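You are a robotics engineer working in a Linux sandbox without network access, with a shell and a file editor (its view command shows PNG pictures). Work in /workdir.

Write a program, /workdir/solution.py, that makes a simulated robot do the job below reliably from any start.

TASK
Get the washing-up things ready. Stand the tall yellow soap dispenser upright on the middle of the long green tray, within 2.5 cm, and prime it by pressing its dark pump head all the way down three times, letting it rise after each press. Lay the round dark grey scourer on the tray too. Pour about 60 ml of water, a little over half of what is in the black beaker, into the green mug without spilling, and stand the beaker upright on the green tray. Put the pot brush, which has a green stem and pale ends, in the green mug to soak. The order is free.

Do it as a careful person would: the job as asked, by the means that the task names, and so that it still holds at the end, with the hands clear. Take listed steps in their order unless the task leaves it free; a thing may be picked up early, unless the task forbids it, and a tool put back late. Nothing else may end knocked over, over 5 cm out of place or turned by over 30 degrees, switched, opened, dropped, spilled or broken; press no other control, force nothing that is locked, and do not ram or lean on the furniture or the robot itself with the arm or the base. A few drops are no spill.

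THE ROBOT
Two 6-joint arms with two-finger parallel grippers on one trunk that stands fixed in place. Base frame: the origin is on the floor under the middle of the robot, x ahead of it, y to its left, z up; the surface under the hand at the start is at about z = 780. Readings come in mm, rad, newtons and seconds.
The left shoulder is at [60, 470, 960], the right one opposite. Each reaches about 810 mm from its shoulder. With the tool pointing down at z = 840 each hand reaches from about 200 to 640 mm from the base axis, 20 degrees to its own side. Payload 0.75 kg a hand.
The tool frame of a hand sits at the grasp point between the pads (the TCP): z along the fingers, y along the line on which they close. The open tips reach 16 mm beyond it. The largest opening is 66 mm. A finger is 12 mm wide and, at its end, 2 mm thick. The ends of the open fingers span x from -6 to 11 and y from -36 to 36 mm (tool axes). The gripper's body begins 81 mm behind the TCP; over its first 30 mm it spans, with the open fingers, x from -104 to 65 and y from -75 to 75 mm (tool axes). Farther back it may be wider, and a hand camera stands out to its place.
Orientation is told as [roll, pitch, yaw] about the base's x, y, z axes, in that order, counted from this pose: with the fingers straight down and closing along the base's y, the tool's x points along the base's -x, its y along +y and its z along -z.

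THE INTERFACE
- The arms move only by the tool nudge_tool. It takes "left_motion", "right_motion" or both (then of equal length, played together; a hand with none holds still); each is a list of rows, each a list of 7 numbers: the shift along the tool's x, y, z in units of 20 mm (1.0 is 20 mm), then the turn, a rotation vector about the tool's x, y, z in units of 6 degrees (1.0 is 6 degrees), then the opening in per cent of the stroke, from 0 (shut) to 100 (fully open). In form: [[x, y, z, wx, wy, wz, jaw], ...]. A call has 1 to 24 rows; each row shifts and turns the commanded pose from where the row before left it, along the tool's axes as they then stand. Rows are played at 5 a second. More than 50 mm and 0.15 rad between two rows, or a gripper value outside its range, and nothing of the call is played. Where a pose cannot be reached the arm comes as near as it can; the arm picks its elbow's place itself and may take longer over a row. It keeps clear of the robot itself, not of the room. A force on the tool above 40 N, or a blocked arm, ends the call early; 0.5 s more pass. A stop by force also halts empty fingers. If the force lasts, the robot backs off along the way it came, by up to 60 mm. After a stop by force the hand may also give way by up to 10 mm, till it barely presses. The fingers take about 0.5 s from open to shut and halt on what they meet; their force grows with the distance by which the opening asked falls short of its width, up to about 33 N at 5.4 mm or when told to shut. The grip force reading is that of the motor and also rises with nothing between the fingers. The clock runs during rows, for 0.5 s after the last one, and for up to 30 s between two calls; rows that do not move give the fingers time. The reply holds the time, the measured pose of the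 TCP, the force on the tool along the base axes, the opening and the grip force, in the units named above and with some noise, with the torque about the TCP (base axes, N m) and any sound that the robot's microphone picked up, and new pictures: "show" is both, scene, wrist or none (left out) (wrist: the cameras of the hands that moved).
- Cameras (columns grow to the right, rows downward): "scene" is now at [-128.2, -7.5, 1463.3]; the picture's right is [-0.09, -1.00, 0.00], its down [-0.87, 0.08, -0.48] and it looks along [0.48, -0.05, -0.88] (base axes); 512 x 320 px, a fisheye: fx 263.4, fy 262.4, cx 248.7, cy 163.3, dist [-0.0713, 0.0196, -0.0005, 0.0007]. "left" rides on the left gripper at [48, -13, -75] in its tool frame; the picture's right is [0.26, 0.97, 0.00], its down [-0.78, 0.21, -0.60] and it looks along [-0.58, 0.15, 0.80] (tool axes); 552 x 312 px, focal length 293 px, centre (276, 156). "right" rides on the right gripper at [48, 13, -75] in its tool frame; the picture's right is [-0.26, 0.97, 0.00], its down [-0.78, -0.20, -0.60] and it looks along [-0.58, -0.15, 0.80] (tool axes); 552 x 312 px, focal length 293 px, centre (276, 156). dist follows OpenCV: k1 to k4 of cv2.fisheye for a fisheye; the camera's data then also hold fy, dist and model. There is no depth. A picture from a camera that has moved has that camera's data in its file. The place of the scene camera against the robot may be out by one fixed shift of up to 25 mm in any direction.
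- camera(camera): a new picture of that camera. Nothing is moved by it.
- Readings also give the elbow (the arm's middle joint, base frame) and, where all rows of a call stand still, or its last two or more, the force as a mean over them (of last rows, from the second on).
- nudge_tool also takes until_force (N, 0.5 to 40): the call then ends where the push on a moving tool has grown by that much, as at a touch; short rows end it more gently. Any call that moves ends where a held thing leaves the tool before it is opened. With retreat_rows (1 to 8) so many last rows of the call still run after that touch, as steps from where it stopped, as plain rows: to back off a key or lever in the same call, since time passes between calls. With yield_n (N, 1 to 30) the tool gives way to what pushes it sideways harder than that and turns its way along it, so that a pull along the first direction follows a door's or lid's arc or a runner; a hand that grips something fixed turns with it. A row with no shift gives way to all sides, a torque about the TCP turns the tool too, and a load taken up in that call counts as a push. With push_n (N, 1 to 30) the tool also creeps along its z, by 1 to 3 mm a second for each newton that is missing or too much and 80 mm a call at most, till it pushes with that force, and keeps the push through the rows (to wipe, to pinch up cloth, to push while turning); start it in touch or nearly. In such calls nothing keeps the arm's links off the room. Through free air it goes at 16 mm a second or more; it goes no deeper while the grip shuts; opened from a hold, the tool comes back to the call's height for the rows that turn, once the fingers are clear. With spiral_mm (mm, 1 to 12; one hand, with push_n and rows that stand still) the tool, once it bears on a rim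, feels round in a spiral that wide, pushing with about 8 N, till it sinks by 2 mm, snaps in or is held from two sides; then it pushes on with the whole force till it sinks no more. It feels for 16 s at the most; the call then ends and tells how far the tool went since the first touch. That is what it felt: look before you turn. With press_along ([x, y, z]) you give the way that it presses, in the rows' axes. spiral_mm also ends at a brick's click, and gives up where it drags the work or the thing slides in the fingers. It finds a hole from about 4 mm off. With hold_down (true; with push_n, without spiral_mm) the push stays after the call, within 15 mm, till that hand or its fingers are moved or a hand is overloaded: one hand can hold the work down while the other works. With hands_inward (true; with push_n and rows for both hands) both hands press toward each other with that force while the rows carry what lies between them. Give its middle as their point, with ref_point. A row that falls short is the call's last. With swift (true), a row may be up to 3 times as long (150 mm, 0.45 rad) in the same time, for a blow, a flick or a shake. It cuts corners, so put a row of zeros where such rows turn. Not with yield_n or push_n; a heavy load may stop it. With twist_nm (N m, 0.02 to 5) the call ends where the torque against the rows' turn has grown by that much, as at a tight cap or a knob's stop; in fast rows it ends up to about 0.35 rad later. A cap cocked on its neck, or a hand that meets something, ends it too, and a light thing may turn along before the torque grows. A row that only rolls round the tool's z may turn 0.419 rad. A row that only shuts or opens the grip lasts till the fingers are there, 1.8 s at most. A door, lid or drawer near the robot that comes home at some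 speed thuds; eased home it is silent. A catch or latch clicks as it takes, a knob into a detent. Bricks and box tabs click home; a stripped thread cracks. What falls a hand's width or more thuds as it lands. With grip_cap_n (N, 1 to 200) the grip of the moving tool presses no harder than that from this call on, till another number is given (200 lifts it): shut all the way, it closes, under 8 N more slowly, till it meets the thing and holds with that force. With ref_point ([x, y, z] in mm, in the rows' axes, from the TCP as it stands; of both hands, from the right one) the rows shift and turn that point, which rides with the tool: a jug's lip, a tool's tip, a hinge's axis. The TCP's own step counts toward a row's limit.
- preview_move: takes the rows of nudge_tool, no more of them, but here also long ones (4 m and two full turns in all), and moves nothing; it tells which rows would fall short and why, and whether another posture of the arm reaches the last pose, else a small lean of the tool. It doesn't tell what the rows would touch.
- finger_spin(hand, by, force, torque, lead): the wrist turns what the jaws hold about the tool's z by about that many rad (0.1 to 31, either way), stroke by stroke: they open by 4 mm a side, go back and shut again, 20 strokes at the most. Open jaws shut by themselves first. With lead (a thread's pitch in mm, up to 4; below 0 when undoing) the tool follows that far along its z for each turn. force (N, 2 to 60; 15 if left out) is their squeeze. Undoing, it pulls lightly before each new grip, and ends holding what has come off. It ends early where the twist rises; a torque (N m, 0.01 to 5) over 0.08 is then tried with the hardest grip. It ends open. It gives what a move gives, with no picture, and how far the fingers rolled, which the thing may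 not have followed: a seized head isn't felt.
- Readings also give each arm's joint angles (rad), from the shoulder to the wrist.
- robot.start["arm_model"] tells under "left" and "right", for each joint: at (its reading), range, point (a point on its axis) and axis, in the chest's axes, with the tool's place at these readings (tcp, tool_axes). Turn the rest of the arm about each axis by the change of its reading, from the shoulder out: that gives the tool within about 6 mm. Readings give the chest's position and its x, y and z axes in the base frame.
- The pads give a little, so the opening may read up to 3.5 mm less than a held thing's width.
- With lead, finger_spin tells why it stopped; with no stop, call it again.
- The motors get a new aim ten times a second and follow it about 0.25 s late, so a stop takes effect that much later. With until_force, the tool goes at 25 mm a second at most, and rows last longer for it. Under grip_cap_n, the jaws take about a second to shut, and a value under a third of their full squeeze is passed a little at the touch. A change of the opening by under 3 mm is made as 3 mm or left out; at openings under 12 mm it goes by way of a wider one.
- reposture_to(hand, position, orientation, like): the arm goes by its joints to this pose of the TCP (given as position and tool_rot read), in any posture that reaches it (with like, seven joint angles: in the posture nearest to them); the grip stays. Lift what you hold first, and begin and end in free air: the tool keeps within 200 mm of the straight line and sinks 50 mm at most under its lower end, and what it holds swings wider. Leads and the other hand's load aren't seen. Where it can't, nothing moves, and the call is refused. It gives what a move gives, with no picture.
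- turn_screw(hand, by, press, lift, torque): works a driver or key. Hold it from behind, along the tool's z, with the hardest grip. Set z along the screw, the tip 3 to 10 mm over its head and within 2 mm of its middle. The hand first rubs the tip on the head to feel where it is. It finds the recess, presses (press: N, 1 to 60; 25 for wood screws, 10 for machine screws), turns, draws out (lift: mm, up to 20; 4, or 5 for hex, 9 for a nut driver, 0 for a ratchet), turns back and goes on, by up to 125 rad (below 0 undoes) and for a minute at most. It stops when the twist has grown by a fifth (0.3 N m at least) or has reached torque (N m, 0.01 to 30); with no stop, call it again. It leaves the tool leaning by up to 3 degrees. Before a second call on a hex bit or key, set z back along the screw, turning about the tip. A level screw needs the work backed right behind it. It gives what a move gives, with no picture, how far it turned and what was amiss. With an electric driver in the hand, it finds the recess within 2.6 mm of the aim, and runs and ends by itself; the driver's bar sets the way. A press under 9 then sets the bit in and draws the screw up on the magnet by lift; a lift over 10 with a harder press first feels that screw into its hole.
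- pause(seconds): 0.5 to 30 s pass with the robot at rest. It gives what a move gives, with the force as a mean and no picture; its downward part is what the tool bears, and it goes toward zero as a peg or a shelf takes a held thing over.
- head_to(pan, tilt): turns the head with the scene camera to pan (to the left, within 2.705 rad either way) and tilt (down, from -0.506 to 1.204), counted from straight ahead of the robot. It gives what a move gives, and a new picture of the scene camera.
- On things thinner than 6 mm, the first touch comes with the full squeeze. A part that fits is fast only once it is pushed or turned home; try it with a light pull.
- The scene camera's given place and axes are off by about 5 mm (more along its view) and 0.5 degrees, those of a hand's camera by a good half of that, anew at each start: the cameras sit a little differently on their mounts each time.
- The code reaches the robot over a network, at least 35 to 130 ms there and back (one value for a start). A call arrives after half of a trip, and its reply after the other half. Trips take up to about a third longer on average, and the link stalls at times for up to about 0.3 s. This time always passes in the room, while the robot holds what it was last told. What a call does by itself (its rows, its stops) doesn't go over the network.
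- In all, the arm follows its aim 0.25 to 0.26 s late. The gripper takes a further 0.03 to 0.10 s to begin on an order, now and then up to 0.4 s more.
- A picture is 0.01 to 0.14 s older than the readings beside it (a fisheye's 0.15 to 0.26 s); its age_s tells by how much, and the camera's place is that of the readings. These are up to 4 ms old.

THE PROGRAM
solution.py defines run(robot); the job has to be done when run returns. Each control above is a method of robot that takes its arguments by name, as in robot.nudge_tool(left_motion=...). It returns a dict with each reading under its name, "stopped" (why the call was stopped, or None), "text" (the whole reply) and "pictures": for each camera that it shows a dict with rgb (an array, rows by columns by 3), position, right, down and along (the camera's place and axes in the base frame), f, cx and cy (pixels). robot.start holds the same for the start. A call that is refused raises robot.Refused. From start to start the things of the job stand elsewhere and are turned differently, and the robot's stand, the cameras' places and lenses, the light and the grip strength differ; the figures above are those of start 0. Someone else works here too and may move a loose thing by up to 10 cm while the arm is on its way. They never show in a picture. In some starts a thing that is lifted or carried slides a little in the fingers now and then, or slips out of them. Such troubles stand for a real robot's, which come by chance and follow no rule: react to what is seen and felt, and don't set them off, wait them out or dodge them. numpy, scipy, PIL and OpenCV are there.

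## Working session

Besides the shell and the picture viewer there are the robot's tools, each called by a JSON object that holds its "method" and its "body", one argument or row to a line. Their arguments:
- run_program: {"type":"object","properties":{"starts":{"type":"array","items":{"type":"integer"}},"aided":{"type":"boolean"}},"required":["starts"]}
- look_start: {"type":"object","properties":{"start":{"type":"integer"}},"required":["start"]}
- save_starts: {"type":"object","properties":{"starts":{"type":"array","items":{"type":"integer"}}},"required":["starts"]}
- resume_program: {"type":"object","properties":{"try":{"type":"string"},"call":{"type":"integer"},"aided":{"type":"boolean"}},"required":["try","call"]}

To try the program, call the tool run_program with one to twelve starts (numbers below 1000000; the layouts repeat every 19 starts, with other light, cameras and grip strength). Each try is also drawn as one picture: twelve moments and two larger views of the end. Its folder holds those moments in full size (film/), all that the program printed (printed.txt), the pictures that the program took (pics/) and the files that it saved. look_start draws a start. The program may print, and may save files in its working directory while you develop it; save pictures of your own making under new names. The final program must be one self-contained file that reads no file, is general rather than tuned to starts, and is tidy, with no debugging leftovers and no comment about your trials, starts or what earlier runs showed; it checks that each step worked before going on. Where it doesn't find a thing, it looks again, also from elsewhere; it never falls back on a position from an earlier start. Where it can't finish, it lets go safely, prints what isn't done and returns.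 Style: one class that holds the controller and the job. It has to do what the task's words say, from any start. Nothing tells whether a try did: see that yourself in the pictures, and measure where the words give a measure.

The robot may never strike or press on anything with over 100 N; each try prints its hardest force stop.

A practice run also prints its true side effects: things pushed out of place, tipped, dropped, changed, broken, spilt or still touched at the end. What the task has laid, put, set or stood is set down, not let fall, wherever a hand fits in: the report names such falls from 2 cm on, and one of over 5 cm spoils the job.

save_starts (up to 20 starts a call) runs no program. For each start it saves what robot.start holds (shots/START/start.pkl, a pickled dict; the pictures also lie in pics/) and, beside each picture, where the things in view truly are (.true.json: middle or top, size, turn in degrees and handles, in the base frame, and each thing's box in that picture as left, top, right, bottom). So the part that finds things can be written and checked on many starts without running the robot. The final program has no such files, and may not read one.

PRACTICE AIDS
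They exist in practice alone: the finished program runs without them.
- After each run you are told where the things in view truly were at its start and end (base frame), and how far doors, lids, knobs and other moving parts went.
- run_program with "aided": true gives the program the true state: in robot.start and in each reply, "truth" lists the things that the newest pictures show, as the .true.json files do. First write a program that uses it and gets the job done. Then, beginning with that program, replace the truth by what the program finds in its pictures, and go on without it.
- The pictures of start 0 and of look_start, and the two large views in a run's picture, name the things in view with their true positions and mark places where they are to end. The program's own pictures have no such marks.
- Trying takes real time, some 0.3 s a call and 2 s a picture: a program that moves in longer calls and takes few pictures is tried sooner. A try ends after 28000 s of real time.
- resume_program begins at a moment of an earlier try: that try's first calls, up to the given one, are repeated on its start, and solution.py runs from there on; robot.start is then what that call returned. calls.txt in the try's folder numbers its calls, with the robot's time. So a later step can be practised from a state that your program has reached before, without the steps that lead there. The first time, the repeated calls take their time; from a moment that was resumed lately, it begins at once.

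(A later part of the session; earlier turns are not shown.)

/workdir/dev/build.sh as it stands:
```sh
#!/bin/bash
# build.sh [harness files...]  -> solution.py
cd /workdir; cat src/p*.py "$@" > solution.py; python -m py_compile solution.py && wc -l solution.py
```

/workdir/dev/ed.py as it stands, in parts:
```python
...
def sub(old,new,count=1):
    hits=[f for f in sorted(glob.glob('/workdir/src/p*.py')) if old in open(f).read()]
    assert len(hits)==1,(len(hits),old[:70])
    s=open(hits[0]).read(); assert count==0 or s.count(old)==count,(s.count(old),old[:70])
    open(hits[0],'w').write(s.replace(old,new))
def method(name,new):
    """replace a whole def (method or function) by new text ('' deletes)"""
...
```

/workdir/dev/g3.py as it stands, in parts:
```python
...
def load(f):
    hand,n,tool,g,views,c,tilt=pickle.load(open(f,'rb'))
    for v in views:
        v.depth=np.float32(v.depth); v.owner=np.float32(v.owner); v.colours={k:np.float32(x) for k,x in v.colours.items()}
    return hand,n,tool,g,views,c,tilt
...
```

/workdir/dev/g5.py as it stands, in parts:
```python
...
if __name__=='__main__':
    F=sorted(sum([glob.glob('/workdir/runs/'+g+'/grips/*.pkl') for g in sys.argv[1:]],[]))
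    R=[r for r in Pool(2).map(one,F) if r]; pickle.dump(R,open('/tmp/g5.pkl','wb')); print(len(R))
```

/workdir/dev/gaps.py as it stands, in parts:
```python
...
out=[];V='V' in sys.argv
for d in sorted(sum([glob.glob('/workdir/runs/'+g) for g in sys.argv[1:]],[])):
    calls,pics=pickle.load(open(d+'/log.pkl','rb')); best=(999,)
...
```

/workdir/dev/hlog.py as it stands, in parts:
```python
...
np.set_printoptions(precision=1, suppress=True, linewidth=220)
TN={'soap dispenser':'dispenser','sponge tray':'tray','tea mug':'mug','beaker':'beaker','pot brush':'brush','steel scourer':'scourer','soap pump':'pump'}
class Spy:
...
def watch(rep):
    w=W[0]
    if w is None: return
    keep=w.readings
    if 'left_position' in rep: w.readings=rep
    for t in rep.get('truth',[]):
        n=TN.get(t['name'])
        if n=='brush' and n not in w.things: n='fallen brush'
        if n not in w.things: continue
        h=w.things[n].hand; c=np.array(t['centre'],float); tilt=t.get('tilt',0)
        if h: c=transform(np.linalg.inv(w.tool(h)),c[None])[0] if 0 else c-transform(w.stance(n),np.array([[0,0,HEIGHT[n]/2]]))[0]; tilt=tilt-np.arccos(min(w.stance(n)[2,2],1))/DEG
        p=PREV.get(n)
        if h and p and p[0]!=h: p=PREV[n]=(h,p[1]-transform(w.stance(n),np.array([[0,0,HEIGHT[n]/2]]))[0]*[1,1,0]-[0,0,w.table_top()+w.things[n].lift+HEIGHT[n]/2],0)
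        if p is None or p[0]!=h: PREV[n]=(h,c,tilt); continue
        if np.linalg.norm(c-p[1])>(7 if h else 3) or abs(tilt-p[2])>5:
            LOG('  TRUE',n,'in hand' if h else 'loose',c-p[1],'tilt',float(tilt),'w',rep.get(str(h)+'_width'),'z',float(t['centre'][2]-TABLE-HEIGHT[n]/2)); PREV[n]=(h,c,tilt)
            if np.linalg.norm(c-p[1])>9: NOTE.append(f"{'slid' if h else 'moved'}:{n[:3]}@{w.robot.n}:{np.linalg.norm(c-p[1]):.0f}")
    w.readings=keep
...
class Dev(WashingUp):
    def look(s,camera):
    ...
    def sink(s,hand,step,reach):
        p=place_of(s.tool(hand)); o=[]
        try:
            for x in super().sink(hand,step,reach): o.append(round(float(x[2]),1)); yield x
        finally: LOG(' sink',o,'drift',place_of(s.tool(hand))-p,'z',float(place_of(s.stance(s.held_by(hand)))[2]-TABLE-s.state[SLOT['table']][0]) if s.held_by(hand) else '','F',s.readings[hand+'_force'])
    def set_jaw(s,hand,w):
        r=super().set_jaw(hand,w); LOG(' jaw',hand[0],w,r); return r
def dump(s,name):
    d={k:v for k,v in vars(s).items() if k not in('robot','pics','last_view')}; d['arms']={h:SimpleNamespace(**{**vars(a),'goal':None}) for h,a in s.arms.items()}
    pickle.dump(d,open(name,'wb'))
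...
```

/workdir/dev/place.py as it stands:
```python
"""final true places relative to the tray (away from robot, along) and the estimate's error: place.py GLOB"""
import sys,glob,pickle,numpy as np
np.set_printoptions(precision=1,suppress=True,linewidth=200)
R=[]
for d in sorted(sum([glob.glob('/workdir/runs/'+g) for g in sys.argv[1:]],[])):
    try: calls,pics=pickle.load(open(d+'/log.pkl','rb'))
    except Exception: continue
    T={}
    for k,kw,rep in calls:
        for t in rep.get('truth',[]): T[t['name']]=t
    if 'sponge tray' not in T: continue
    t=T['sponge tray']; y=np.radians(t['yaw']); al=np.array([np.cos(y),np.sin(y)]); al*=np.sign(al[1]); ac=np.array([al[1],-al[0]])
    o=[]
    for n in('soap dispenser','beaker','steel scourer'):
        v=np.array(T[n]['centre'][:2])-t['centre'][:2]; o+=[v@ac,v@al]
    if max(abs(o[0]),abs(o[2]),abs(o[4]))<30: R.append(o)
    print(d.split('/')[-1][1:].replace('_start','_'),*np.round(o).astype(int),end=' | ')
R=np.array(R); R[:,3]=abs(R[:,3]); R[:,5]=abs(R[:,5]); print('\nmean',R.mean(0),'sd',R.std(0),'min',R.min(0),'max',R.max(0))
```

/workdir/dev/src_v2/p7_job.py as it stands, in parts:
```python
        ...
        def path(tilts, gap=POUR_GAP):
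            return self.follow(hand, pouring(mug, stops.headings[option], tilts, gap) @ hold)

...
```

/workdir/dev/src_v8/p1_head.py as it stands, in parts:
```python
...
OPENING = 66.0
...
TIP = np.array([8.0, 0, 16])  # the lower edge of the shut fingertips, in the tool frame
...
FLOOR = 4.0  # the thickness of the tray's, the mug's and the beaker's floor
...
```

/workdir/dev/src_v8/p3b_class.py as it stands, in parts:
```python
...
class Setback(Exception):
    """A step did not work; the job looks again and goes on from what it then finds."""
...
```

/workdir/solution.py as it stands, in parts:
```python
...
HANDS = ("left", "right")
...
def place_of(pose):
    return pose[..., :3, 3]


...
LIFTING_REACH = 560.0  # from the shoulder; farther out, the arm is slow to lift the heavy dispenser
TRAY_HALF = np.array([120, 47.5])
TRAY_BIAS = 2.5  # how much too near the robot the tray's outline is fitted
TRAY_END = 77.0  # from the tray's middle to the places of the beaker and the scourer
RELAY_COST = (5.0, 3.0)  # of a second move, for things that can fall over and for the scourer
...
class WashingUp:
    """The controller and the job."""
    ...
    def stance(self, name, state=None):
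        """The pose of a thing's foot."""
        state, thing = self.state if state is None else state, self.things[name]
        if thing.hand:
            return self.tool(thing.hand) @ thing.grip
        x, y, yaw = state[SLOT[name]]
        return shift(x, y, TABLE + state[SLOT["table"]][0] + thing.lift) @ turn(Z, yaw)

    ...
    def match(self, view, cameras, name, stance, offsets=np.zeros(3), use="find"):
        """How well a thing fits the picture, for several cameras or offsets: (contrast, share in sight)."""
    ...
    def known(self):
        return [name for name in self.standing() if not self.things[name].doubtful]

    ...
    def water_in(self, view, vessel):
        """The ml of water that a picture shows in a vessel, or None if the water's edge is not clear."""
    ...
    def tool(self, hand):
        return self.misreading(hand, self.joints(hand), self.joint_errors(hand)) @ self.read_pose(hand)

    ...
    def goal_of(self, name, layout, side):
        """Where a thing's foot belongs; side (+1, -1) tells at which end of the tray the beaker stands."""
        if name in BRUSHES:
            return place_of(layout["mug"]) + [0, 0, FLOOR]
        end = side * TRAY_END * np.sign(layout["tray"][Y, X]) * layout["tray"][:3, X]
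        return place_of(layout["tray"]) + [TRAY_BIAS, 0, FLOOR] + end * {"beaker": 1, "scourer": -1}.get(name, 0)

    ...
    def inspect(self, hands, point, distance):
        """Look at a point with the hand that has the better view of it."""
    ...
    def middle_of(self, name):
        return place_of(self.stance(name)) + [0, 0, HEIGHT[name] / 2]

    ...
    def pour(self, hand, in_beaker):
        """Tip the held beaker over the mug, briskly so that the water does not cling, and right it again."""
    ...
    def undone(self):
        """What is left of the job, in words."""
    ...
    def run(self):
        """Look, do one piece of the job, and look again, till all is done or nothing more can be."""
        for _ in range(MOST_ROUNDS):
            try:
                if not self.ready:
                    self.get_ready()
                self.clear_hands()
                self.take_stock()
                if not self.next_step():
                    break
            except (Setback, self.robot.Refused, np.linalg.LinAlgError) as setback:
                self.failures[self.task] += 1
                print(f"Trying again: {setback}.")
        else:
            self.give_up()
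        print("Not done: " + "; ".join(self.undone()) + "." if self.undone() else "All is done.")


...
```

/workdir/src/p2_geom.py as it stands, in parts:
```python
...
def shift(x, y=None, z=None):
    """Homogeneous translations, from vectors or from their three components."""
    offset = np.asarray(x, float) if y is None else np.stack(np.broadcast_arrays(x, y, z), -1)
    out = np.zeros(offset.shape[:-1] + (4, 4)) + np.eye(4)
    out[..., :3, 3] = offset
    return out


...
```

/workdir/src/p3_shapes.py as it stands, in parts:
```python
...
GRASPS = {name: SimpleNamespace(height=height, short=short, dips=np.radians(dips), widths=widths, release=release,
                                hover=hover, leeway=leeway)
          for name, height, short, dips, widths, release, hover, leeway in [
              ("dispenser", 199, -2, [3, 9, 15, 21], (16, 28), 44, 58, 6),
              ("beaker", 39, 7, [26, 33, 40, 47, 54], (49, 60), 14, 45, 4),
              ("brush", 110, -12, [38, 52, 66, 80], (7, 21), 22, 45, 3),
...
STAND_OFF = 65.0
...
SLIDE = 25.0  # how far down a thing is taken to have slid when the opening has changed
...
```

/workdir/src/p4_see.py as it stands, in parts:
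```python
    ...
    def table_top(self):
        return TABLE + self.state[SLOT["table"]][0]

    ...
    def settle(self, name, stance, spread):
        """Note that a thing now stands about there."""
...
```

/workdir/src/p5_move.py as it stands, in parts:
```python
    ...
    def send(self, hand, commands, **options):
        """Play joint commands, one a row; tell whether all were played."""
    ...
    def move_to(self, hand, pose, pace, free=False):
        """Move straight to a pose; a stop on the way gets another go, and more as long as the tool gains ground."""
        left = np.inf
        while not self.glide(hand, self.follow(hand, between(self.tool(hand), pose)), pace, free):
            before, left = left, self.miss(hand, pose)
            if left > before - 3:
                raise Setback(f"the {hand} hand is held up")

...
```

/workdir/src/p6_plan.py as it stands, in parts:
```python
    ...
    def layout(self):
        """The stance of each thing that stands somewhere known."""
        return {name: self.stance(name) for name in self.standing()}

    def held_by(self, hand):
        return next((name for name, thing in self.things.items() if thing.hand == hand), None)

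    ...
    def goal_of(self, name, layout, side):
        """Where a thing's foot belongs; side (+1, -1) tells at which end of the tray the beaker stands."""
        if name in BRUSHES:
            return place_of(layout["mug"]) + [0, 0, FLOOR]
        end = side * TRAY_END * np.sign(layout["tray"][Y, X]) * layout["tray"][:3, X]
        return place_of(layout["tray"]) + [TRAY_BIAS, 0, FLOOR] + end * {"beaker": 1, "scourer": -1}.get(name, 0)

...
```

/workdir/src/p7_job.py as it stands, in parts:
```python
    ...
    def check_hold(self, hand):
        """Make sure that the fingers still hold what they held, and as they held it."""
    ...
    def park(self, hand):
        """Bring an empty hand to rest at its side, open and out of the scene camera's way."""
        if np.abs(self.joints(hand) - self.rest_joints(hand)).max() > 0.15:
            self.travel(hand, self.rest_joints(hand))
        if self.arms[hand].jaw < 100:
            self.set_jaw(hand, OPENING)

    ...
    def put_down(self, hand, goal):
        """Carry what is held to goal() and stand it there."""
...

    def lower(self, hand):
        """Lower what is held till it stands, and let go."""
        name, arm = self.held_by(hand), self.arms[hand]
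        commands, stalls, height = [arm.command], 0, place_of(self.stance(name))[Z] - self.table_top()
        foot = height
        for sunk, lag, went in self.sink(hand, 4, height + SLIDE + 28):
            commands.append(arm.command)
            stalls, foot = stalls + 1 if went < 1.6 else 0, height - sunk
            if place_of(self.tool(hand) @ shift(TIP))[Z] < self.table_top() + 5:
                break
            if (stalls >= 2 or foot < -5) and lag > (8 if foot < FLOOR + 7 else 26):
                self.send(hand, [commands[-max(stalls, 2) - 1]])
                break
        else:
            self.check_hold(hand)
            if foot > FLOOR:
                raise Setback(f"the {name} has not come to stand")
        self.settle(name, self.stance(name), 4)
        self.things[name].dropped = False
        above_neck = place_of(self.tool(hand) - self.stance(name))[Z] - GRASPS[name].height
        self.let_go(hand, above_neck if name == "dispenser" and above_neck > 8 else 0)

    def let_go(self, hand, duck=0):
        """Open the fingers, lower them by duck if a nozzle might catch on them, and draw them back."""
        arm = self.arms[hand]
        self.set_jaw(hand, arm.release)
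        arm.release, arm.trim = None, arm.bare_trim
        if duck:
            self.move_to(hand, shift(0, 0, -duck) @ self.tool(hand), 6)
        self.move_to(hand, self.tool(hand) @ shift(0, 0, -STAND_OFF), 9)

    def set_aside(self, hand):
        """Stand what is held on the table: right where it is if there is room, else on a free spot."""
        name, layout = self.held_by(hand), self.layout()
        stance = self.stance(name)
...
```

```bash
cd /workdir; export OMP_NUM_THREADS=1 OPENBLAS_NUM_THREADS=1; python - <<'E'
import pickle,glob,numpy as np
for r in ['072_start125','069_start107','071_start114','072_start131']:
    calls,pics=pickle.load(open(f'runs/{r}/log.pkl','rb'))
    print(r); last=None; tray=None; out=[]
    for i,(k,kw,rep) in enumerate(calls):
        for t in rep.get('truth',[]):
            if t['name']=='sponge tray': tray=np.array(t['centre'][:2])
        for t in rep.get('truth',[]):
            if t['name']=='soap dispenser' and tray is not None:
                v=(*(np.array(t['centre'][:2])-tray).round().astype(int).tolist(),round(t['centre'][2]),round(t.get('tilt',0)))
                if v!=last and np.hypot(v[0],v[1])<40: out.append(f'{i+1}:{v}')
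                last=v
    print(' '.join(out))
E
sed -n '/181 TAKE_STOCK/,$p' runs/072_start125/log.txt | cut -c1-200 | head -50
```

```text
072_start125
163:(-5, 1, 949, 1) 165:(-4, 1, 949, 0) 167:(-3, 1, 949, 0) 170:(-7, 2, 908, 2) 171:(-9, 6, 894, 3) 172:(-10, 6, 892, 3) 174:(-10, 6, 892, 2) 176:(-10, 6, 892, 3) 177:(-9, 5, 892, 3) 178:(-14, 7, 891, 0)
069_start107
69:(-11, -4, 943, 2) 71:(-11, -5, 944, 2) 73:(-10, -5, 944, 2) 76:(-12, -5, 917, 2) 77:(-12, -4, 914, 2) 78:(-12, -5, 910, 2) 79:(-12, -4, 905, 2) 80:(-12, -4, 900, 2) 81:(-11, -4, 896, 2) 82:(-11, -5, 894, 2) 83:(-11, -5, 892, 2) 87:(-12, -8, 891, 0)
071_start114
64:(-8, -1, 938, 2) 66:(-7, -1, 938, 2) 71:(-12, -6, 910, 2) 72:(-14, -6, 900, 2) 73:(-14, -6, 897, 2) 74:(-13, -6, 892, 2) 75:(-13, -7, 892, 2) 77:(-12, -8, 892, 1) 78:(-11, -8, 892, 1) 80:(-13, -8, 891, 0)
072_start131
33:(-2, -3, 938, 3) 35:(-2, -3, 939, 3) 37:(-2, -4, 939, 3) 40:(0, -3, 912, 2) 41:(-1, -3, 902, 3) 42:(-1, -4, 897, 3) 43:(-1, -4, 893, 3) 44:(0, -4, 893, 3) 45:(0, -4, 892, 2) 49:(-1, -18, 894, 8) 50:(-4, -3, 891, 0) 193:(-4, -4, 891, 0) 197:(-4, -3, 891, 0) 219:(-4, -4, 891, 0) 223:(-4, -3, 891, 0)
181 TAKE_STOCK
182 look scene tra 0.94/0.5 dis 0.72/1.0 mug 0.86/0.8 bea 0.80/0.9 bru 0.71/0.6 sco 0.80/1.0  | dis[ 6.4 -0.4]
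182 PRIME
182 EXAMINE right dispenser
183  glide r 1 at [ 464. -122. 1083.] miss [ 0.4 -0.9  2.7] q [42. 25. 53. -5. 85.  3.] w 66.1
184 look right tra 0.85/0.5 dis 0.75/1.0 bea 0.73/0.6 sco 0.97/1.0  | 
185  jaw r 0 0.0
186  glide r 1 at [ 603.  -49. 1086.] miss [ 3.  -3.   0.9] q [ 35.  36.  49.  16.  41. -25.] w 0.0
186 CONFIRM right
187 look scene tra 0.94/0.4 dis 0.75/1.0 mug 0.86/0.8 bea 0.81/0.9 bru 0.76/0.6 sco 0.82/1.0  | 
187 PRESS right
188  glide r 2 at [ 602.  -48. 1061.] miss [ 1.1 -1.1 -2.7] q [ 35.  36.  54.  20.  37. -29.] w 0.0
189  glide r 1 at [ 601.  -48. 1063.] miss [ 0.6 -2.  -0.7] q [ 35.  36.  53.  19.  38. -28.] w 0.0
198  sink [8.4, 3.2, 4.2, 4.4, 1.3, 3.2, 0.4, 0.1, 0.3] drift [  3.6   0.2 -25.6] z  F [10.9, 6.2, 21.1]
199  glide r 4 at [ 599.  -45. 1081.] miss [-1.1  1.6  3. ] q [ 36.  36.  51.  17.  39. -26.] w 0.0
199 PRESS right
200  glide r 2 at [ 599.  -46. 1066.] miss [-1.   0.8  2.2] q [ 35.  36.  53.  19.  37. -28.] w 0.0
209  sink [5.2, 8.2, 7.6, 4.2, 2.8, 0.2, -0.2, 0.4, 0.1] drift [  2.4  -0.2 -28.5] z  F [10.3, 6.4, 21.4]
210  glide r 4 at [ 601.  -47. 1079.] miss [ 0.9 -0.4  0.8] q [ 35.  36.  50.  17.  40. -26.] w 0.0
210 PRESS right
211  glide r 2 at [ 602.  -47. 1064.] miss [ 1.1 -0.6  0.2] q [ 35.  36.  53.  19.  37. -28.] w 0.0
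220  sink [9.3, 2.8, 3.4, 5.8, 4.4, 0.1, 0.1, 0.3, 0.3] drift [  4.6  -1.3 -26.7] z  F [14.8, 8.2, 22.4]
221  glide r 4 at [ 602.  -47. 1079.] miss [ 1.1 -1.   1.2] q [ 35.  36.  50.  18.  39. -27.] w 0.0
222  glide r 1 at [ 290. -466. 1176.] miss [ 0.5  3.8 -3.8] q [  2. -20.  88.  -3. 112.  -1.] w 0.0
223  jaw r 66.0 65.8
223 TAKE_STOCK
224 look scene tra 0.94/0.4 dis 0.76/1.0 mug 0.85/0.8 bea 0.81/0.9 bru 0.75/0.6 sco 0.81/1.0  | 
```

```bash
cd /workdir; export OMP_NUM_THREADS=1 OPENBLAS_NUM_THREADS=1; cat > dev/foot.py <<'E'
"""dispenser set-down: estimated foot vs truth. foot.py GLOB.."""
import sys,glob,pickle,re,numpy as np
sys.path.insert(0,'/workdir')
from solution import *
np.set_printoptions(precision=1,suppress=True,linewidth=200)
class R: start={}
rows=[]
for d in sorted(sum([glob.glob('/workdir/runs/'+g) for g in sys.argv[1:]],[])):
    try: calls,pics=pickle.load(open(d+'/log.pkl','rb'))
    except Exception: continue
    L=open(d+'/log.txt').read().split('\n')
    for i,l in enumerate(L):
        m=re.match(r'\s*(\d+) LET_GO (\w+)(.*)',l)
        if not m: continue
        n,h=int(m[1]),m[2]
        p=[p for p in pics if p[0]<=n][-1]
        th=p[6]
        if th['dispenser']['hand']!=h: continue
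        low=[int(x.split()[0]) for x in L[:i] if ' LOWER' in x][-1]
        w=WashingUp(R); w.state=p[4]; w.things={k:SimpleNamespace(**v) for k,v in th.items()}
        g=sorted(glob.glob(d+'/grips/*.pkl'))
        tray=place_of(w.stance('tray'))[:2]+[TRAY_BIAS,0]
        def est(k):
            w.readings=next(c[2] for c in calls[:k][::-1] if 'left_position' in c[2]); s=w.stance('dispenser'); return place_of(s)[:2]-tray,place_of(w.tool(h))
        def tru(k,name='soap dispenser'):
            return next(t for c in calls[:k][::-1] for t in c[2].get('truth',[]) if t['name']==name)
        end=np.array(tru(n+8)['centre'][:2])-tru(n+8,'sponge tray')['centre'][:2]
        if np.linalg.norm(end)>40: continue
        changed=any('CHANGED' in x for x in L[i-12:i])
        a,b,c=est(low),est(n),est(n+1)
        print(d.split('/')[-1][1:].replace('_start','_'),h[0],'before',a[0],'stood',b[0],'true',end,'w %.0f'%calls[n-1][2][h+'_width'],'rise %.1f'%(c[1][2]-b[1][2]),'tilt',tru(n).get('tilt',0),tru(n+1).get('tilt',0),m[3],'*'*changed)
        if not changed: rows.append([*a[0],*b[0],*end])
r=np.array(rows); print('sd',r.std(0),'mean',r.mean(0)); print('resid before',(r[:,4:]-r[:,:2]).std(0),'resid stood',(r[:,4:]-r[:,2:4]).std(0))
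E
python dev/foot.py '069_*' '071_*' '072_*' '070*' '068_*'
```

```text
68_78 l before [-1.3  1.5] stood [-0.   0.6] true [ 0. -3.] w 23 rise -0.3 tilt 0 0  
68_80 l before [-2.5 -1. ] stood [-1.1 -5.2] true [-3. -5.] w 22 rise -2.6 tilt 2 0  
68_84 l before [-1.8  0.7] stood [-1.9 -1.4] true [-1. -7.] w 23 rise -1.4 tilt 2 0  
68_86 l before [0.2 0.3] stood [ 3.1 -0.9] true [-2. -3.] w 22 rise -1.4 tilt 0 0  
68_87 l before [-2.1 -1.3] stood [ 0.5 -1.6] true [-2. -4.] w 22 rise 0.5 tilt 1 0  
68_88 l before [ 4.  -7.5] stood [ 7.4 -6.5] true [7. 2.] w 25 rise 0.1 tilt 2 0  *
68_91 l before [-3.1  0.3] stood [-1.7 -1.4] true [-1. -5.] w 22 rise -2.7 tilt 1 0  
68_94 l before [-2.6  1.7] stood [-1.4  0.7] true [-3. -1.] w 22 rise 0.2 tilt 0 0  
69_100 l before [-4.9 -0.5] stood [-4.8 -3.4] true [-9. -6.] w 21 rise -1.7 tilt 1 0  
69_101 l before [-2.6 -1.1] stood [-4.1 -4.6] true [-4. -4.] w 22 rise -1.1 tilt 1 0  
69_102 r before [-1.9 -2.7] stood [ 3.4 -4.3] true [ 0. -6.] w 24 rise 0.3 tilt 1 0  
69_103 l before [-0.6 -8.7] stood [ 1.9 -9.2] true [1. 4.] w 21 rise -1.7 tilt 2 0  *
69_104 l before [-3.8  2.2] stood [-1.7  1.5] true [-6. -2.] w 23 rise -2.1 tilt 0 0  
69_105 l before [0.6 1.8] stood [ 5.5 -0.3] true [ 2. -1.] w 23 rise -0.3 tilt 1 0  
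69_106 l before [-0.4  2.6] stood [2.9 3.7] true [1. 3.] w 22 rise -0.3 tilt 1 0  
69_107 l before [-3.8  0.5] stood [-2.6 -0.3] true [-12.  -8.] w 22 rise -0.4 tilt 2 0  
69_108 l before [-7.7  0.6] stood [-8.1  0.2] true [-9.  0.] w 22 rise -1.6 tilt 1 0  
69_109 l before [-2.9  1.9] stood [-3.  -1.2] true [-4. -3.] w 20 rise 0.1 tilt 2 0  
70_61 l before [ 4.9 -7.1] stood [ 6.7 -9.9] true [-8.  2.] w 5 rise -1.8 tilt 1 0  30.5 *
71_110 l before [-0.5  0.4] stood [ 3.  -0.4] true [ 0. -5.] w 22 rise -3.1 tilt 0 0  
71_111 l before [-0.3 -3.2] stood [ 1.2 -7.5] true [ 3. -6.] w 5 rise -0.3 tilt 0 0  29.8 *
71_112 l before [-9.3  5.3] stood [-6.8  4.4] true [-9.  1.] w 22 rise -2.4 tilt 1 0  *
71_113 l before [1.5 0.5] stood [ 2.4 -3.5] true [0. 4.] w 5 rise -0.9 tilt 3 0  32.4 
71_114 l before [-3.  -0.3] stood [-4.8 -2. ] true [-13.  -8.] w 14 rise -0.2 tilt 1 0  33.3 
71_115 l before [-1.7 -1.2] stood [ 0.1 -6. ] true [-4. -5.] w 23 rise -2.0 tilt 0 0  
71_116 l before [-6.9  4.5] stood [-5.1  5.3] true [-4. -3.] w 23 rise -0.2 tilt 1 0  *
71_117 l before [-0.2  2.6] stood [0.8 1.7] true [1. 3.] w 22 rise -1.5 tilt 0 0  
71_118 l before [-0.5 -0. ] stood [-0.2 -1.9] true [-3. -2.] w 23 rise -1.0 tilt 0 0  
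71_119 l before [-1.4  1. ] stood [-2.1 -0.3] true [-3. -3.] w 23 rise -1.3 tilt 0 0  
71_120 l before [0.9 0.1] stood [ 1.3 -1.5] true [ 0. -1.] w 22 rise -0.8 tilt 0 0  
71_121 r before [-2.2 -3.3] stood [-1.3 -4. ] true [-3. -6.] w 22 rise -3.2 tilt 1 0  
72_122 l before [-1.9  0.9] stood [-2.9 -1.6] true [-6. -1.] w 21 rise -1.0 tilt 1 0  
72_123 l before [-3.5  2. ] stood [-3.1  1.2] true [-7. -2.] w 22 rise -1.9 tilt 1 0  
72_124 l before [1.5 0.1] stood [5.5 0.8] true [2. 2.] w 22 rise -4.4 tilt 0 0  
72_125 l before [-4.1  4.9] stood [-7.6  9.8] true [-14.   7.] w 22 rise 0.5 tilt 3 0  
72_126 l before [0.9 1. ] stood [ 1.9 -2.5] true [-4. -4.] w 22 rise -0.5 tilt 0 0  
72_127 l before [1.1 2.4] stood [4.1 1.9] true [3. 1.] w 22 rise -2.0 tilt 0 0  
72_128 l before [ 2.1 -0.3] stood [ 3.8 -2.4] true [ 1. -4.] w 22 rise 0.2 tilt 1 0  
72_129 l before [-2.4  0.3] stood [-0.1  1.2] true [-2. -2.] w 23 rise -2.6 tilt 0 0  
72_130 l before [0.2 0.8] stood [2.1 0.2] true [ 4. -1.] w 22 rise -1.8 tilt 0 0  
72_131 l before [-3.  -0.7] stood [-1.7 -1.1] true [-4. -3.] w 4 rise -0.3 tilt 2 8  30.7 
sd [2.1 1.6 3.3 2.8 4.3 3.4] mean [-1.6  0.5 -0.4 -0.8 -3.  -2.4]
resid before [3.1 2.6] resid stood [2.4 2.6]
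```

```bash
cd /workdir; cat dev/hres.py; cat dev/res.json; cat dev/ed.py; ls runs/072_start131/st runs/071_start111/st runs/071_start113/st runs/071_start114/st
```

```text
import json
def run(robot):
    cfg=json.load(open('/workdir/dev/res.json')); w=restore(robot,cfg['state'])
    try:
        try: exec(cfg.get('code',''),globals(),dict(w=w))
        except Setback as e: print('setback',e)
        if cfg.get('run',True): w.run()
    except Exception: LOG(traceback.format_exc()); print(traceback.format_exc()[-600:])
    finally: finish(w)
{"state":"/workdir/runs/067_start61/st/31_put_down.pkl","code":"w.task='dispenser'; w.put_down('left', lambda w=w: w.goal_of('dispenser', w.layout(), 1))","run":true}
import glob
def sub(old,new,count=1):
    hits=[f for f in sorted(glob.glob('/workdir/src/p*.py')) if old in open(f).read()]
    assert len(hits)==1,(len(hits),old[:70])
    s=open(hits[0]).read(); assert count==0 or s.count(old)==count,(s.count(old),old[:70])
    open(hits[0],'w').write(s.replace(old,new))
def method(name,new):
    """replace a whole def (method or function) by new text ('' deletes)"""
    import re
    for f in sorted(glob.glob('/workdir/src/p*.py')):
        s=open(f).read(); m=re.search(r'^( *)def %s\(.*?(?=^\1(?:def |# |class )|^[^\s]|\Z)'%name,s[0:],re.S|re.M) if False else None
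        L=s.split('\n')
        for i,l in enumerate(L):
            if re.match(r' *def %s\('%name,l) and len(l)-len(l.lstrip()) in (0,4):
                ind=len(l)-len(l.lstrip()); j=i+1
                while j<len(L) and (not L[j].strip() or len(L[j])-len(L[j].lstrip())>ind): j+=1
                k=j
                while not L[k-1].strip(): k-=1
                new=new.strip('\n')
                L[i:(k if new else j)]=new.split('\n') if new else []
                open(f,'w').write('\n'.join(L)); return
    raise KeyError(name)
runs/071_start111/st:
103_pick_up.pkl
114_put_down.pkl
117_put_down.pkl
12_take_stock.pkl
144_take_stock.pkl
151_pick_up.pkl
160_pour.pkl
171_put_down.pkl
191_take_stock.pkl
199_pick_up.pkl
19_pick_up.pkl
210_put_down.pkl
235_take_stock.pkl
277_take_stock.pkl
29_pour.pkl
39_put_down.pkl
60_take_stock.pkl
68_pick_up.pkl
78_put_down.pkl
98_take_stock.pkl

runs/071_start113/st:
103_take_stock.pkl
108_pick_up.pkl
119_put_down.pkl
12_take_stock.pkl
144_take_stock.pkl
149_pick_up.pkl
158_put_down.pkl
179_take_stock.pkl
184_pick_up.pkl
196_put_down.pkl
19_pick_up.pkl
222_take_stock.pkl
264_take_stock.pkl
28_pour.pkl
38_put_down.pkl
58_take_stock.pkl
66_pick_up.pkl
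77_put_down.pkl

runs/071_start114/st:
101_pour.pkl
111_put_down.pkl
12_take_stock.pkl
130_take_stock.pkl
138_pick_up.pkl
148_put_down.pkl
172_take_stock.pkl
17_pick_up.pkl
212_take_stock.pkl
26_put_down.pkl
44_take_stock.pkl
49_pick_up.pkl
61_put_down.pkl
84_take_stock.pkl
91_pick_up.pkl

runs/072_start131/st:
100_take_stock.pkl
108_pick_up.pkl
119_put_down.pkl
12_take_stock.pkl
144_take_stock.pkl
149_pick_up.pkl
159_put_down.pkl
17_pick_up.pkl
180_take_stock.pkl
225_take_stock.pkl
30_put_down.pkl
53_take_stock.pkl
60_pick_up.pkl
70_pour.pkl
80_put_down.pkl
```

```bash
cd /workdir; export OMP_NUM_THREADS=1 OPENBLAS_NUM_THREADS=1; python - <<'E'
exec(open('/workdir/dev/ed.py').read())
method('lower','''
    def lower(self, hand):
        """Lower what is held till it stands, ease off unless the pump head rests on the fingers, and let go."""
        name, arm = self.held_by(hand), self.arms[hand]
        commands, stalls, height = [arm.command], 0, place_of(self.stance(name))[Z] - self.table_top()
        foot = height
        for sunk, lag, went in self.sink(hand, 4, height + SLIDE + 28):
            commands.append(arm.command)
            stalls, foot = stalls + 1 if went < 1.6 else 0, height - sunk
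            if place_of(self.tool(hand) @ shift(TIP))[Z] < self.table_top() + 5:
                break
            if (stalls >= 2 or foot < -5) and lag > (8 if foot < FLOOR + 7 else 26):
                if name != "dispenser" or arm.width > GRASPS[name].widths[0]:
                    self.send(hand, [commands[-max(stalls, 2) - 1]])
                break
        else:
            self.check_hold(hand)
            if foot > FLOOR:
                raise Setback(f"the {name} has not come to stand")
        self.settle(name, self.stance(name), 4)
        self.things[name].dropped = False
        above_neck = place_of(self.tool(hand) - self.stance(name))[Z] - GRASPS[name].height
        self.let_go(hand, above_neck if name == "dispenser" and above_neck > 8 else 0)
''')
method('let_go','''
    def let_go(self, hand, duck=0):
        """Open the fingers and draw them back; half open, they first go down by duck, from under the nozzle."""
        arm = self.arms[hand]
        arm.trim = arm.bare_trim
        if duck:
            self.set_jaw(hand, 0.6 * OPENING)
            self.move_to(hand, shift(0, 0, -duck) @ self.tool(hand), 6)
        self.set_jaw(hand, arm.release)
        arm.release = None
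        self.move_to(hand, self.tool(hand) @ shift(0, 0, -STAND_OFF), 9)
''')
import json
json.dump({"state":"/workdir/runs/072_start131/st/30_put_down.pkl","code":"w.task='dispenser'; w.put_down('left', lambda w=w: w.goal_of('dispenser', w.layout(), 1)); w.park('left'); w.look('scene')","run":False},open('/workdir/dev/res.json','w'))
E
dev/build.sh dev/hlog.py dev/hres.py; cat > dev/dis.py <<'E'
"""true dispenser offsets from the tray per call: dis.py RUN.."""
import sys,pickle,numpy as np
for r in sys.argv[1:]:
    calls,pics=pickle.load(open(f'/workdir/runs/{r}/log.pkl','rb')); last=None; tray=None; out=[]
    for i,(k,kw,rep) in enumerate(calls):
        T={t['name']:t for t in rep.get('truth',[])}
        if 'sponge tray' in T: tray=np.array(T['sponge tray']['centre'][:2])
        t=T.get('soap dispenser')
        if t and tray is not None:
            v=(*(np.array(t['centre'][:2])-tray).round().astype(int).tolist(),round(t['centre'][2]),round(t.get('tilt',0)),round(T.get('soap pump',{}).get('now',-1)))
            if v!=last and np.hypot(v[0],v[1])<60: out.append(f'{i+1}:{v}'.replace(' ',''))
            last=v
    print(r,' '.join(out))
E
```

```text
1816 solution.py
```

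{"method": "resume_program", "body": {
  "try": "072_start131",
  "call": 30,
  "aided": true
}}

```text
start 131: the program ran to its end; ended at 87 s after 25 calls; force stops 0; side effects: none; picture: runs/074_start131/film.png
truly, at the start (base frame, mm): soap dispenser middle [543.0, 267.0, 887.0], turned 36.0 degrees; sponge tray middle [601.0, 18.0, 788.0], turned -74.0 degrees; soap pump middle [553.0, 253.0, 1024.0], slid to -0.0 (shut 0.0, open 14.0); steel scourer middle [479.0, -250.0, 793.0], turned 84.0 degrees; beaker middle [326.0, 77.0, 823.0], turned -94.0 degrees; tea mug middle [338.0, -89.0, 828.0], turned 168.0 degrees; pot brush middle [396.0, -325.0, 839.0], turned 108.0 degrees; water jug middle [400.0, 459.0, 845.0], turned -90.0 degrees
truly, at the end (base frame, mm): soap dispenser middle [600.0, 18.0, 891.0], turned 39.0 degrees; sponge tray middle [601.0, 18.0, 788.0], turned -74.0 degrees; soap pump middle [611.0, 4.0, 1028.0], slid to -0.0 (shut 0.0, open 14.0); steel scourer middle [479.0, -250.0, 793.0], turned 84.0 degrees; beaker middle [326.0, 77.0, 823.0], turned -94.0 degrees; tea mug middle [338.0, -89.0, 828.0], turned 168.0 degrees; pot brush middle [396.0, -325.0, 839.0], turned 108.0 degrees; water jug middle [400.0, 459.0, 845.0], turned -90.0 degrees
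truly, parts that move: soap pump slides from 0 (shut) to 14 (open) mm: -0 at the start, -0 to 0.7 on the way, -0 at the end; cartridge lock lever slides from 0 (shut) to 28 (open) mm: 27.7 at the start, 27.7 to 27.7 on the way, 27.7 at the end; table stove knob turns from 0 (shut) to 150 (open) degrees: 0 at the start, 0 to 0 on the way, 0 at the end; rice cooker cook key slides from 0 (shut) to 2 (open) mm: -0 at the start, -0 to -0 on the way, -0 at the end; rice cooker lid turns from 0 (shut) to 100 (open) degrees: -0 at the start, -0 to -0 on the way, -0 at the end; cartridge cover turns from 0 (shut) to 115 (open) degrees: -0 at the start, -0 to -0 on the way, -0 at the end
moved:dis@22:14 calls 25 t 87 cpu 4
```

```bash
cd /workdir; python dev/dis.py 074_start131; cut -c1-200 runs/074_start131/log.txt | tail -16; python - <<'E'
import pickle
calls,pics=pickle.load(open('/workdir/runs/074_start131/log.pkl','rb'))
for i,(k,kw,rep) in enumerate(calls):
    T={t['name']:t for t in rep.get('truth',[])}
    if i>14 and 'left_position' in rep: print(i+1,rep['left_position'],rep['left_tool_rot'],rep['left_width'],rep['left_force'],T.get('soap pump',{}).get('handles'),T.get('soap pump',{}).get('axis'),T.get('soap dispenser',{}).get('yaw'))
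E
```

```text
074_start131 3:(-2,-3,938,3,0) 5:(-2,-4,939,2,0) 7:(-2,-5,939,2,0) 10:(1,-2,912,2,0) 11:(2,0,903,3,0) 12:(2,0,898,3,0) 13:(2,0,894,3,0) 14:(2,-1,893,3,0) 15:(2,-1,892,2,0) 17:(2,-1,892,2,1) 18:(3,-1,892,2,1) 19:(2,6,893,4,0) 21:(3,13,893,7,0) 22:(-1,0,891,0,0)
  6 look right tra 0.86/0.8 bea 0.16/0.3  | dis[-2.1  3.6] bru[ 6.3 -0.6]
  7  glide r 1 at [ 292. -471. 1181.] miss [ 1.6 -1.3  1.3] q [ -1. -20.  87.   1. 113.  -2.] w 66.1
  8 look scene tra 0.91/0.6 mug 0.88/1.0 bea 0.64/1.0 bru 0.82/1.0 sco 0.95/1.0  | dis[-2.1  3.9] bru[ 6.4 -0.6]
  9   grip dispenser ['scene', 'right'] centre err [-1.7  4.5  0.9] -> [-1.7  4.5  0.9] true tilt 2 est 1
 10  glide l 2 at [ 606.   17. 1033.] miss [ 0.8  0.6 -6.8] q [ 52.  49.  53. -99.  47. 108.] w 4.5
 10 LOWER left
 18  sink [8.9, 4.4, 4.2, 1.7, 0.7, -0.2, 0.7, -0.0] drift [  0.9   1.1 -20.3] z 4.9 F [2.8, -4.3, 8.6]
 18 LET_GO left 30.7
 19  jaw l 39.6 39.5
 20  glide l 3 at [ 606.   18. 1012.] miss [-0.5  0.1 30.8] q [  52.   52.   56. -109.   50.  118.] w 39.5
 21   TRUE dispenser loose [1. 7. 0.] tilt 7.0 w None z -12.5
 21  jaw l 66.4 65.5
 22   TRUE dispenser loose [ -4. -13.  -2.] tilt 0.0 w None z -14.5
 22  glide l 6 at [ 539.   21. 1012.] miss [-3.  -2.5  1.8] q [  58.   43.   74. -113.   57.  127.] w 65.5
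 24  glide l 2 at [ 291.  471. 1181.] miss [0.6 0.8 1.3] q [  1. -20.  87.  -2. 113.   3.] w 65.5
 25 look scene tra 0.93/0.9 dis 0.82/1.0 mug 0.90/1.0 bea 0.65/1.0 bru 0.83/1.0 sco 0.94/1.0  | bru[ 5.9 -0.5]
16 [600.9, 9.1, 1016.8] [-1.038, -1.518, 0.937] 4.5 [-1.8, 1.8, 6.0] [[609.0, 17.0, 1036.0]] [-0.04, 0.0, -1.0] 40.0
17 [600.9, 8.7, 1016.1] [-1.077, -1.522, 0.976] 4.5 [-4.7, 4.8, 7.2] [[609.0, 17.0, 1035.0]] [-0.04, 0.0, -1.0] 40.0
18 [600.9, 8.5, 1016.1] [-1.255, -1.524, 1.152] 4.5 [2.8, -4.3, 8.6] [[609.0, 16.0, 1035.0]] [-0.04, 0.0, -1.0] 40.0
19 [600.8, 8.8, 1015.5] [-1.318, -1.526, 1.216] 39.5 [-3.1, 5.3, 7.3] [[607.0, 32.0, 1036.0]] [-0.03, -0.06, -1.0] 40.0
20 [600.0, 8.5, 1015.4] [-2.311, -1.511, 2.203] 39.5 [7.3, -8.9, 16.8] [[607.0, 32.0, 1036.0]] [-0.03, -0.06, -1.0] 39.0
21 [600.5, 9.1, 1014.4] [-2.479, -1.52, 2.373] 65.5 [1.1, -0.7, 15.4] [[609.0, 48.0, 1036.0]] [-0.04, -0.12, -0.99] 39.0
22 [532.5, 11.7, 1014.6] [-2.37, -1.508, 2.252] 65.5 [13.7, -21.2, -6.6] [[600.0, 18.0, 1035.0]] [0.0, 0.0, -1.0] 39.0
23 [502.0, 387.7, 1118.6] [0.644, -1.093, 0.187] 65.5 [0.6, -0.6, -8.0] [[600.0, 18.0, 1035.0]] [0.0, 0.0, -1.0] 39.0
24 [291.3, 474.4, 1180.3] [0.035, -0.011, 0.063] 65.5 [1.0, -1.9, -9.5] [[600.0, 18.0, 1035.0]] [0.0, 0.0, -1.0] 39.0
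```

```bash
cd /workdir; export OMP_NUM_THREADS=1 OPENBLAS_NUM_THREADS=1; python - <<'E'
exec(open('/workdir/dev/ed.py').read())
sub('''Lower what is held till it stands, ease off unless the pump head rests on the fingers, and let go.''','Lower what is held till it stands, and let go.')
sub('''                if name != "dispenser" or arm.width > GRASPS[name].widths[0]:
                    self.send(hand, [commands[-max(stalls, 2) - 1]])
''','''                self.send(hand, [commands[-max(stalls, 2) - 1]])
''')
E
dev/build.sh dev/hlog.py dev/hres.py
```

```text
1815 solution.py
```

{"method": "resume_program", "body": {
  "try": "072_start131",
  "call": 30,
  "aided": true
}}

```text
start 131: the program ran to its end; ended at 90 s after 27 calls; force stops 0; side effects: none; picture: runs/075_start131/film.png
truly, at the start (base frame, mm): soap dispenser middle [543.0, 267.0, 887.0], turned 36.0 degrees; sponge tray middle [601.0, 18.0, 788.0], turned -74.0 degrees; soap pump middle [553.0, 253.0, 1024.0], slid to -0.0 (shut 0.0, open 14.0); steel scourer middle [479.0, -250.0, 793.0], turned 84.0 degrees; beaker middle [326.0, 77.0, 823.0], turned -94.0 degrees; tea mug middle [338.0, -89.0, 828.0], turned 168.0 degrees; pot brush middle [396.0, -325.0, 839.0], turned 108.0 degrees; water jug middle [400.0, 459.0, 845.0], turned -90.0 degrees
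truly, at the end (base frame, mm): soap dispenser middle [600.0, 16.0, 891.0], turned 41.0 degrees; sponge tray middle [601.0, 18.0, 788.0], turned -73.0 degrees; soap pump middle [611.0, 3.0, 1028.0], slid to -0.0 (shut 0.0, open 14.0); steel scourer middle [479.0, -250.0, 793.0], turned 84.0 degrees; beaker middle [326.0, 77.0, 823.0], turned -94.0 degrees; tea mug middle [338.0, -89.0, 828.0], turned 168.0 degrees; pot brush middle [396.0, -325.0, 839.0], turned 108.0 degrees; water jug middle [400.0, 459.0, 845.0], turned -90.0 degrees
truly, parts that move: soap pump slides from 0 (shut) to 14 (open) mm: -0 at the start, -0 to 0.7 on the way, -0 at the end; rice cooker lid turns from 0 (shut) to 100 (open) degrees: -0 at the start, -0 to -0 on the way, -0 at the end; table stove knob turns from 0 (shut) to 150 (open) degrees: 0 at the start, 0 to 0 on the way, 0 at the end; cartridge cover turns from 0 (shut) to 115 (open) degrees: -0 at the start, -0 to -0 on the way, -0 at the end; rice cooker cook key slides from 0 (shut) to 2 (open) mm: -0 at the start, -0 to -0 on the way, -0 at the end
stop@22:None calls 27 t 90 cpu 4
```

```bash
cd /workdir; python dev/dis.py 075_start131; cut -c1-200 runs/075_start131/log.txt | tail -11; grep -n "PUT_DOWN\|SETBACK in pick\|LET_GO\|BRING" runs/071_start111/log.txt runs/071_start113/log.txt runs/071_start114/log.txt | grep -A4 "BRING disp"
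```

```text
075_start131 3:(-2,-3,938,3,0) 4:(-2,-4,938,3,0) 5:(-2,-5,938,3,0) 7:(-2,-5,937,3,0) 10:(2,-2,914,2,0) 11:(2,-2,906,3,0) 12:(2,-2,902,3,0) 13:(2,-2,899,3,0) 14:(2,-2,895,3,0) 15:(2,-1,892,2,0) 17:(2,-2,892,2,0) 19:(2,-2,892,2,1) 20:(1,-9,893,4,0) 21:(1,-10,893,4,0) 22:(-1,-2,891,0,0)
 10 LOWER left
 19  sink [7.7, 4.1, 3.5, 3.8, 2.5, -0.0, -0.0, 0.3] drift [  0.2   0.9 -22.7] z 4.9 F [-2.2, 2.6, 0.1]
 19 LET_GO left 30.7
 20  jaw l 39.6 39.5
 21  glide l 3 at [ 606.   18. 1012.] miss [-0.3  0.4 29.9] q [  52.   51.   56. -107.   49.  119.] w 39.5
 22   STOP None ['left hand out of reach, approached as far as the arm can']
 22   TRUE dispenser loose [-2.  7. -2.] tilt 0.0 w None z -14.5
 23  jaw l 66.4 65.5
 24  glide l 6 at [ 540.   20. 1016.] miss [-1.7 -2.9  4.1] q [  58.   42.   74. -111.   56.  127.] w 65.5
 26  glide l 2 at [ 288.  472. 1179.] miss [-1.7  1.5 -1.1] q [  0. -20.  88.  -2. 112.   3.] w 65.5
 27 look scene tra 0.94/0.8 dis 0.80/1.0 mug 0.91/1.0 bea 0.65/1.0 bru 0.82/1.0 sco 0.95/1.0  | bru[ 6.2 -0.5]
runs/071_start111/log.txt:93: 99 BRING dispenser left cost 0.1 dip 9
runs/071_start111/log.txt:108:112 SETBACK in pick_up the dispenser has slid in the fingers
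runs/071_start111/log.txt:113:114 PUT_DOWN left
runs/071_start111/log.txt:118:117 PUT_DOWN left
runs/071_start111/log.txt:132:139 LET_GO left 29.8
--
runs/071_start113/log.txt:170:180 BRING dispenser left cost 0.1 dip 15
runs/071_start113/log.txt:186:194 SETBACK in pick_up the dispenser has slid in the fingers
runs/071_start113/log.txt:191:196 PUT_DOWN left
runs/071_start113/log.txt:204:217 LET_GO left 32.4
runs/071_start114/log.txt:12: 13 BRING scourer right cost 0.4 dip 58
--
runs/071_start114/log.txt:42: 45 BRING dispenser left cost 0.1 dip 3
runs/071_start114/log.txt:58: 59 SETBACK in pick_up the dispenser has slid in the fingers
runs/071_start114/log.txt:63: 61 PUT_DOWN left
runs/071_start114/log.txt:75: 79 LET_GO left 33.3
runs/071_start114/log.txt:82: 85 BRING beaker left cost 1.0 dip 40
```

```bash
cd /workdir; export OMP_NUM_THREADS=1 OPENBLAS_NUM_THREADS=1; cp dev/src_v8/*.py src/; dev/build.sh; cmp solution.py runs/073_start200/solution.py && echo same; python dev/place.py '071_*' '072_*' | tail -2
```

```text
1683 solution.py
same
71_110 -1 -5 -2 74 0 -71 | 71_111 5 -4 4 75 0 -68 | 71_112 -8 4 4 75 3 -71 | 71_113 1 4 4 79 7 -74 | 71_114 -12 -9 7 75 -1 -73 | 71_115 -3 -6 9 80 -1 -71 | 71_116 -5 -2 -4 76 0 -71 | 71_117 0 3 5 72 0 -78 | 71_118 -2 -3 3 77 7 -69 | 71_119 -3 -3 4 74 5 -72 | 71_120 1 -1 2 79 3 -70 | 71_121 -4 -5 4 82 2 -69 | 72_122 -6 -1 3 -76 0 72 | 72_123 -7 0 -1 74 2 -73 | 72_124 2 2 3 74 2 -70 | 72_125 -15 5 -3 79 2 -73 | 72_126 -5 -3 0 70 -1 -73 | 72_127 3 2 7 79 0 -78 | 72_128 0 -4 1 82 1 -69 | 72_129 -2 -1 2 75 4 -71 | 72_130 4 1 6 81 1 -76 | 72_131 -5 -2 5 73 3 -72 | 
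mean [-2.9 -1.3  2.9 76.4  1.8 72.2] sd [4.9 3.5 3.2 3.3 2.3 2.7] min [-14.7  -9.1  -4.3  69.7  -1.1  68. ] max [ 5.5  5.2  9.3 82.3  7.  78.4]
```

```bash
cd /workdir; export OMP_NUM_THREADS=1 OPENBLAS_NUM_THREADS=1; python - <<'E'
exec(open('/workdir/dev/ed.py').read())
sub('''TRAY_BIAS = 2.5  # how much too near the robot the tray's outline is fitted
''','')
sub('''TRAY_HALF = np.array([120, 47.5])''','''DROOP = np.array([5.0, 0, 0])  # how much nearer the robot the dispenser's foot hangs than the joints tell
TRAY_HALF = np.array([120, 47.5])''')
sub('''        return place_of(layout["tray"]) + [TRAY_BIAS, 0, FLOOR] + end * {"beaker": 1, "scourer": -1}.get(name, 0)''',
'''        return place_of(layout["tray"]) + [0, 0, FLOOR] + {"beaker": end, "scourer": -end, "dispenser": DROOP}[name]''')
sub('''self.robot.Refused, np.linalg.LinAlgError) as setback''','''self.robot.Refused, ValueError) as setback''')
sub('''        print("Not done: " + "; ".join(self.undone()) + "." if self.undone() else "All is done.")''',
'''        if self.undone():
            print(f"Not done: {'; '.join(self.undone())}.")
        else:
            print(f"All is done; the mug holds about {self.in_mug:.0f} ml.")''')
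import numpy as np; print(issubclass(np.linalg.LinAlgError,ValueError))
E
sed -i 's/+\[TRAY_BIAS,0\]//' dev/foot.py; dev/build.sh; awk 'length>120' solution.py; grep -n "gauged" solution.py
```

```text
True
1686 solution.py
454:        self.in_mug, self.gauged, self.pours, self.presses = 0.0, True, 0, 0
1496:            self.pours, self.in_mug, self.gauged = self.pours + 1, PORTION, False
1600:        if not self.gauged and "mug" in self.known():
1604:            self.in_mug, self.gauged = self.in_mug if water is None else water, True
```

```bash
cd /workdir; cat runs/06[6-9]_*/log.txt runs/07[12]_*/log.txt | grep " water " | awk '{print $3,$4}' | sort | awk '{a[$1]=a[$1]" "$2} END{for(k in a) print k":"a[k]}' | fold -w 200
```

```text
beaker: 110.5 110.6 110.7 110.9 111.0 111.1 111.2 111.2 111.2 111.2 111.3 111.3 111.3 111.3 111.3 111.4 111.4 111.4 111.6 111.6 111.6 111.7 111.7 111.8 111.8 111.9 111.9 112.0 112.0 112.0 112.1 112.1 
112.1 112.1 112.2 112.2 112.2 112.3 112.3 112.3 112.3 112.4 112.4 112.5 112.6 112.6 112.6 112.7 112.8 112.8 112.8 112.9 112.9 112.9 112.9 113.0 113.0 113.0 113.0 113.1 113.2 113.2 113.3 113.6 113.6 11
3.7 114.0 114.1 115.6 64.8
mug: 47.0 55.3 55.3 55.4 55.5 55.6 56.1 56.2 56.4 56.4 56.5 56.6 56.9 57.1 57.2 57.2 57.3 57.3 57.5 57.5 57.5 57.6 57.8 57.9 58.0 58.0 58.1 58.4 58.4 58.4 58.5 58.6 58.7 58.9 58.9 58.9 59.1 59.3 59.3 
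59.3 59.5 59.5 59.6 59.7 59.8 59.9 60.0 60.1 60.1 60.2 60.3 60.3 60.4 60.5 60.7 60.8 61.5 61.7 61.7 63.2 64.0 64.3
```

```bash
cd /workdir; export OMP_NUM_THREADS=1 OPENBLAS_NUM_THREADS=1; python - <<'E'
exec(open('/workdir/dev/ed.py').read())
sub('''        if not self.gauged and "mug" in self.known():
            view = self.inspect(HANDS, self.middle_of("mug"), 240)
            self.park(view.camera)
            water = self.water_in(view, "mug")
            self.in_mug, self.gauged = self.in_mug if water is None else water, True
''','''        if not self.gauged and "mug" in self.known():
            self.gauge_mug()

    def gauge_mug(self):
        """Measure the water in the mug; if its edge shows from none of three places, trust the pour."""
        for distance in (240, 300, 200):
            view = self.inspect(HANDS, self.middle_of("mug"), distance)
            self.park(view.camera)
            water = self.water_in(view, "mug")
            if water is not None:
                self.in_mug = water
                break
        self.gauged = True
''')
E
dev/build.sh; awk 'length>120' solution.py; mkdir -p dev/src_v9; cp src/*.py dev/src_v9/
```

```text
1694 solution.py
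```

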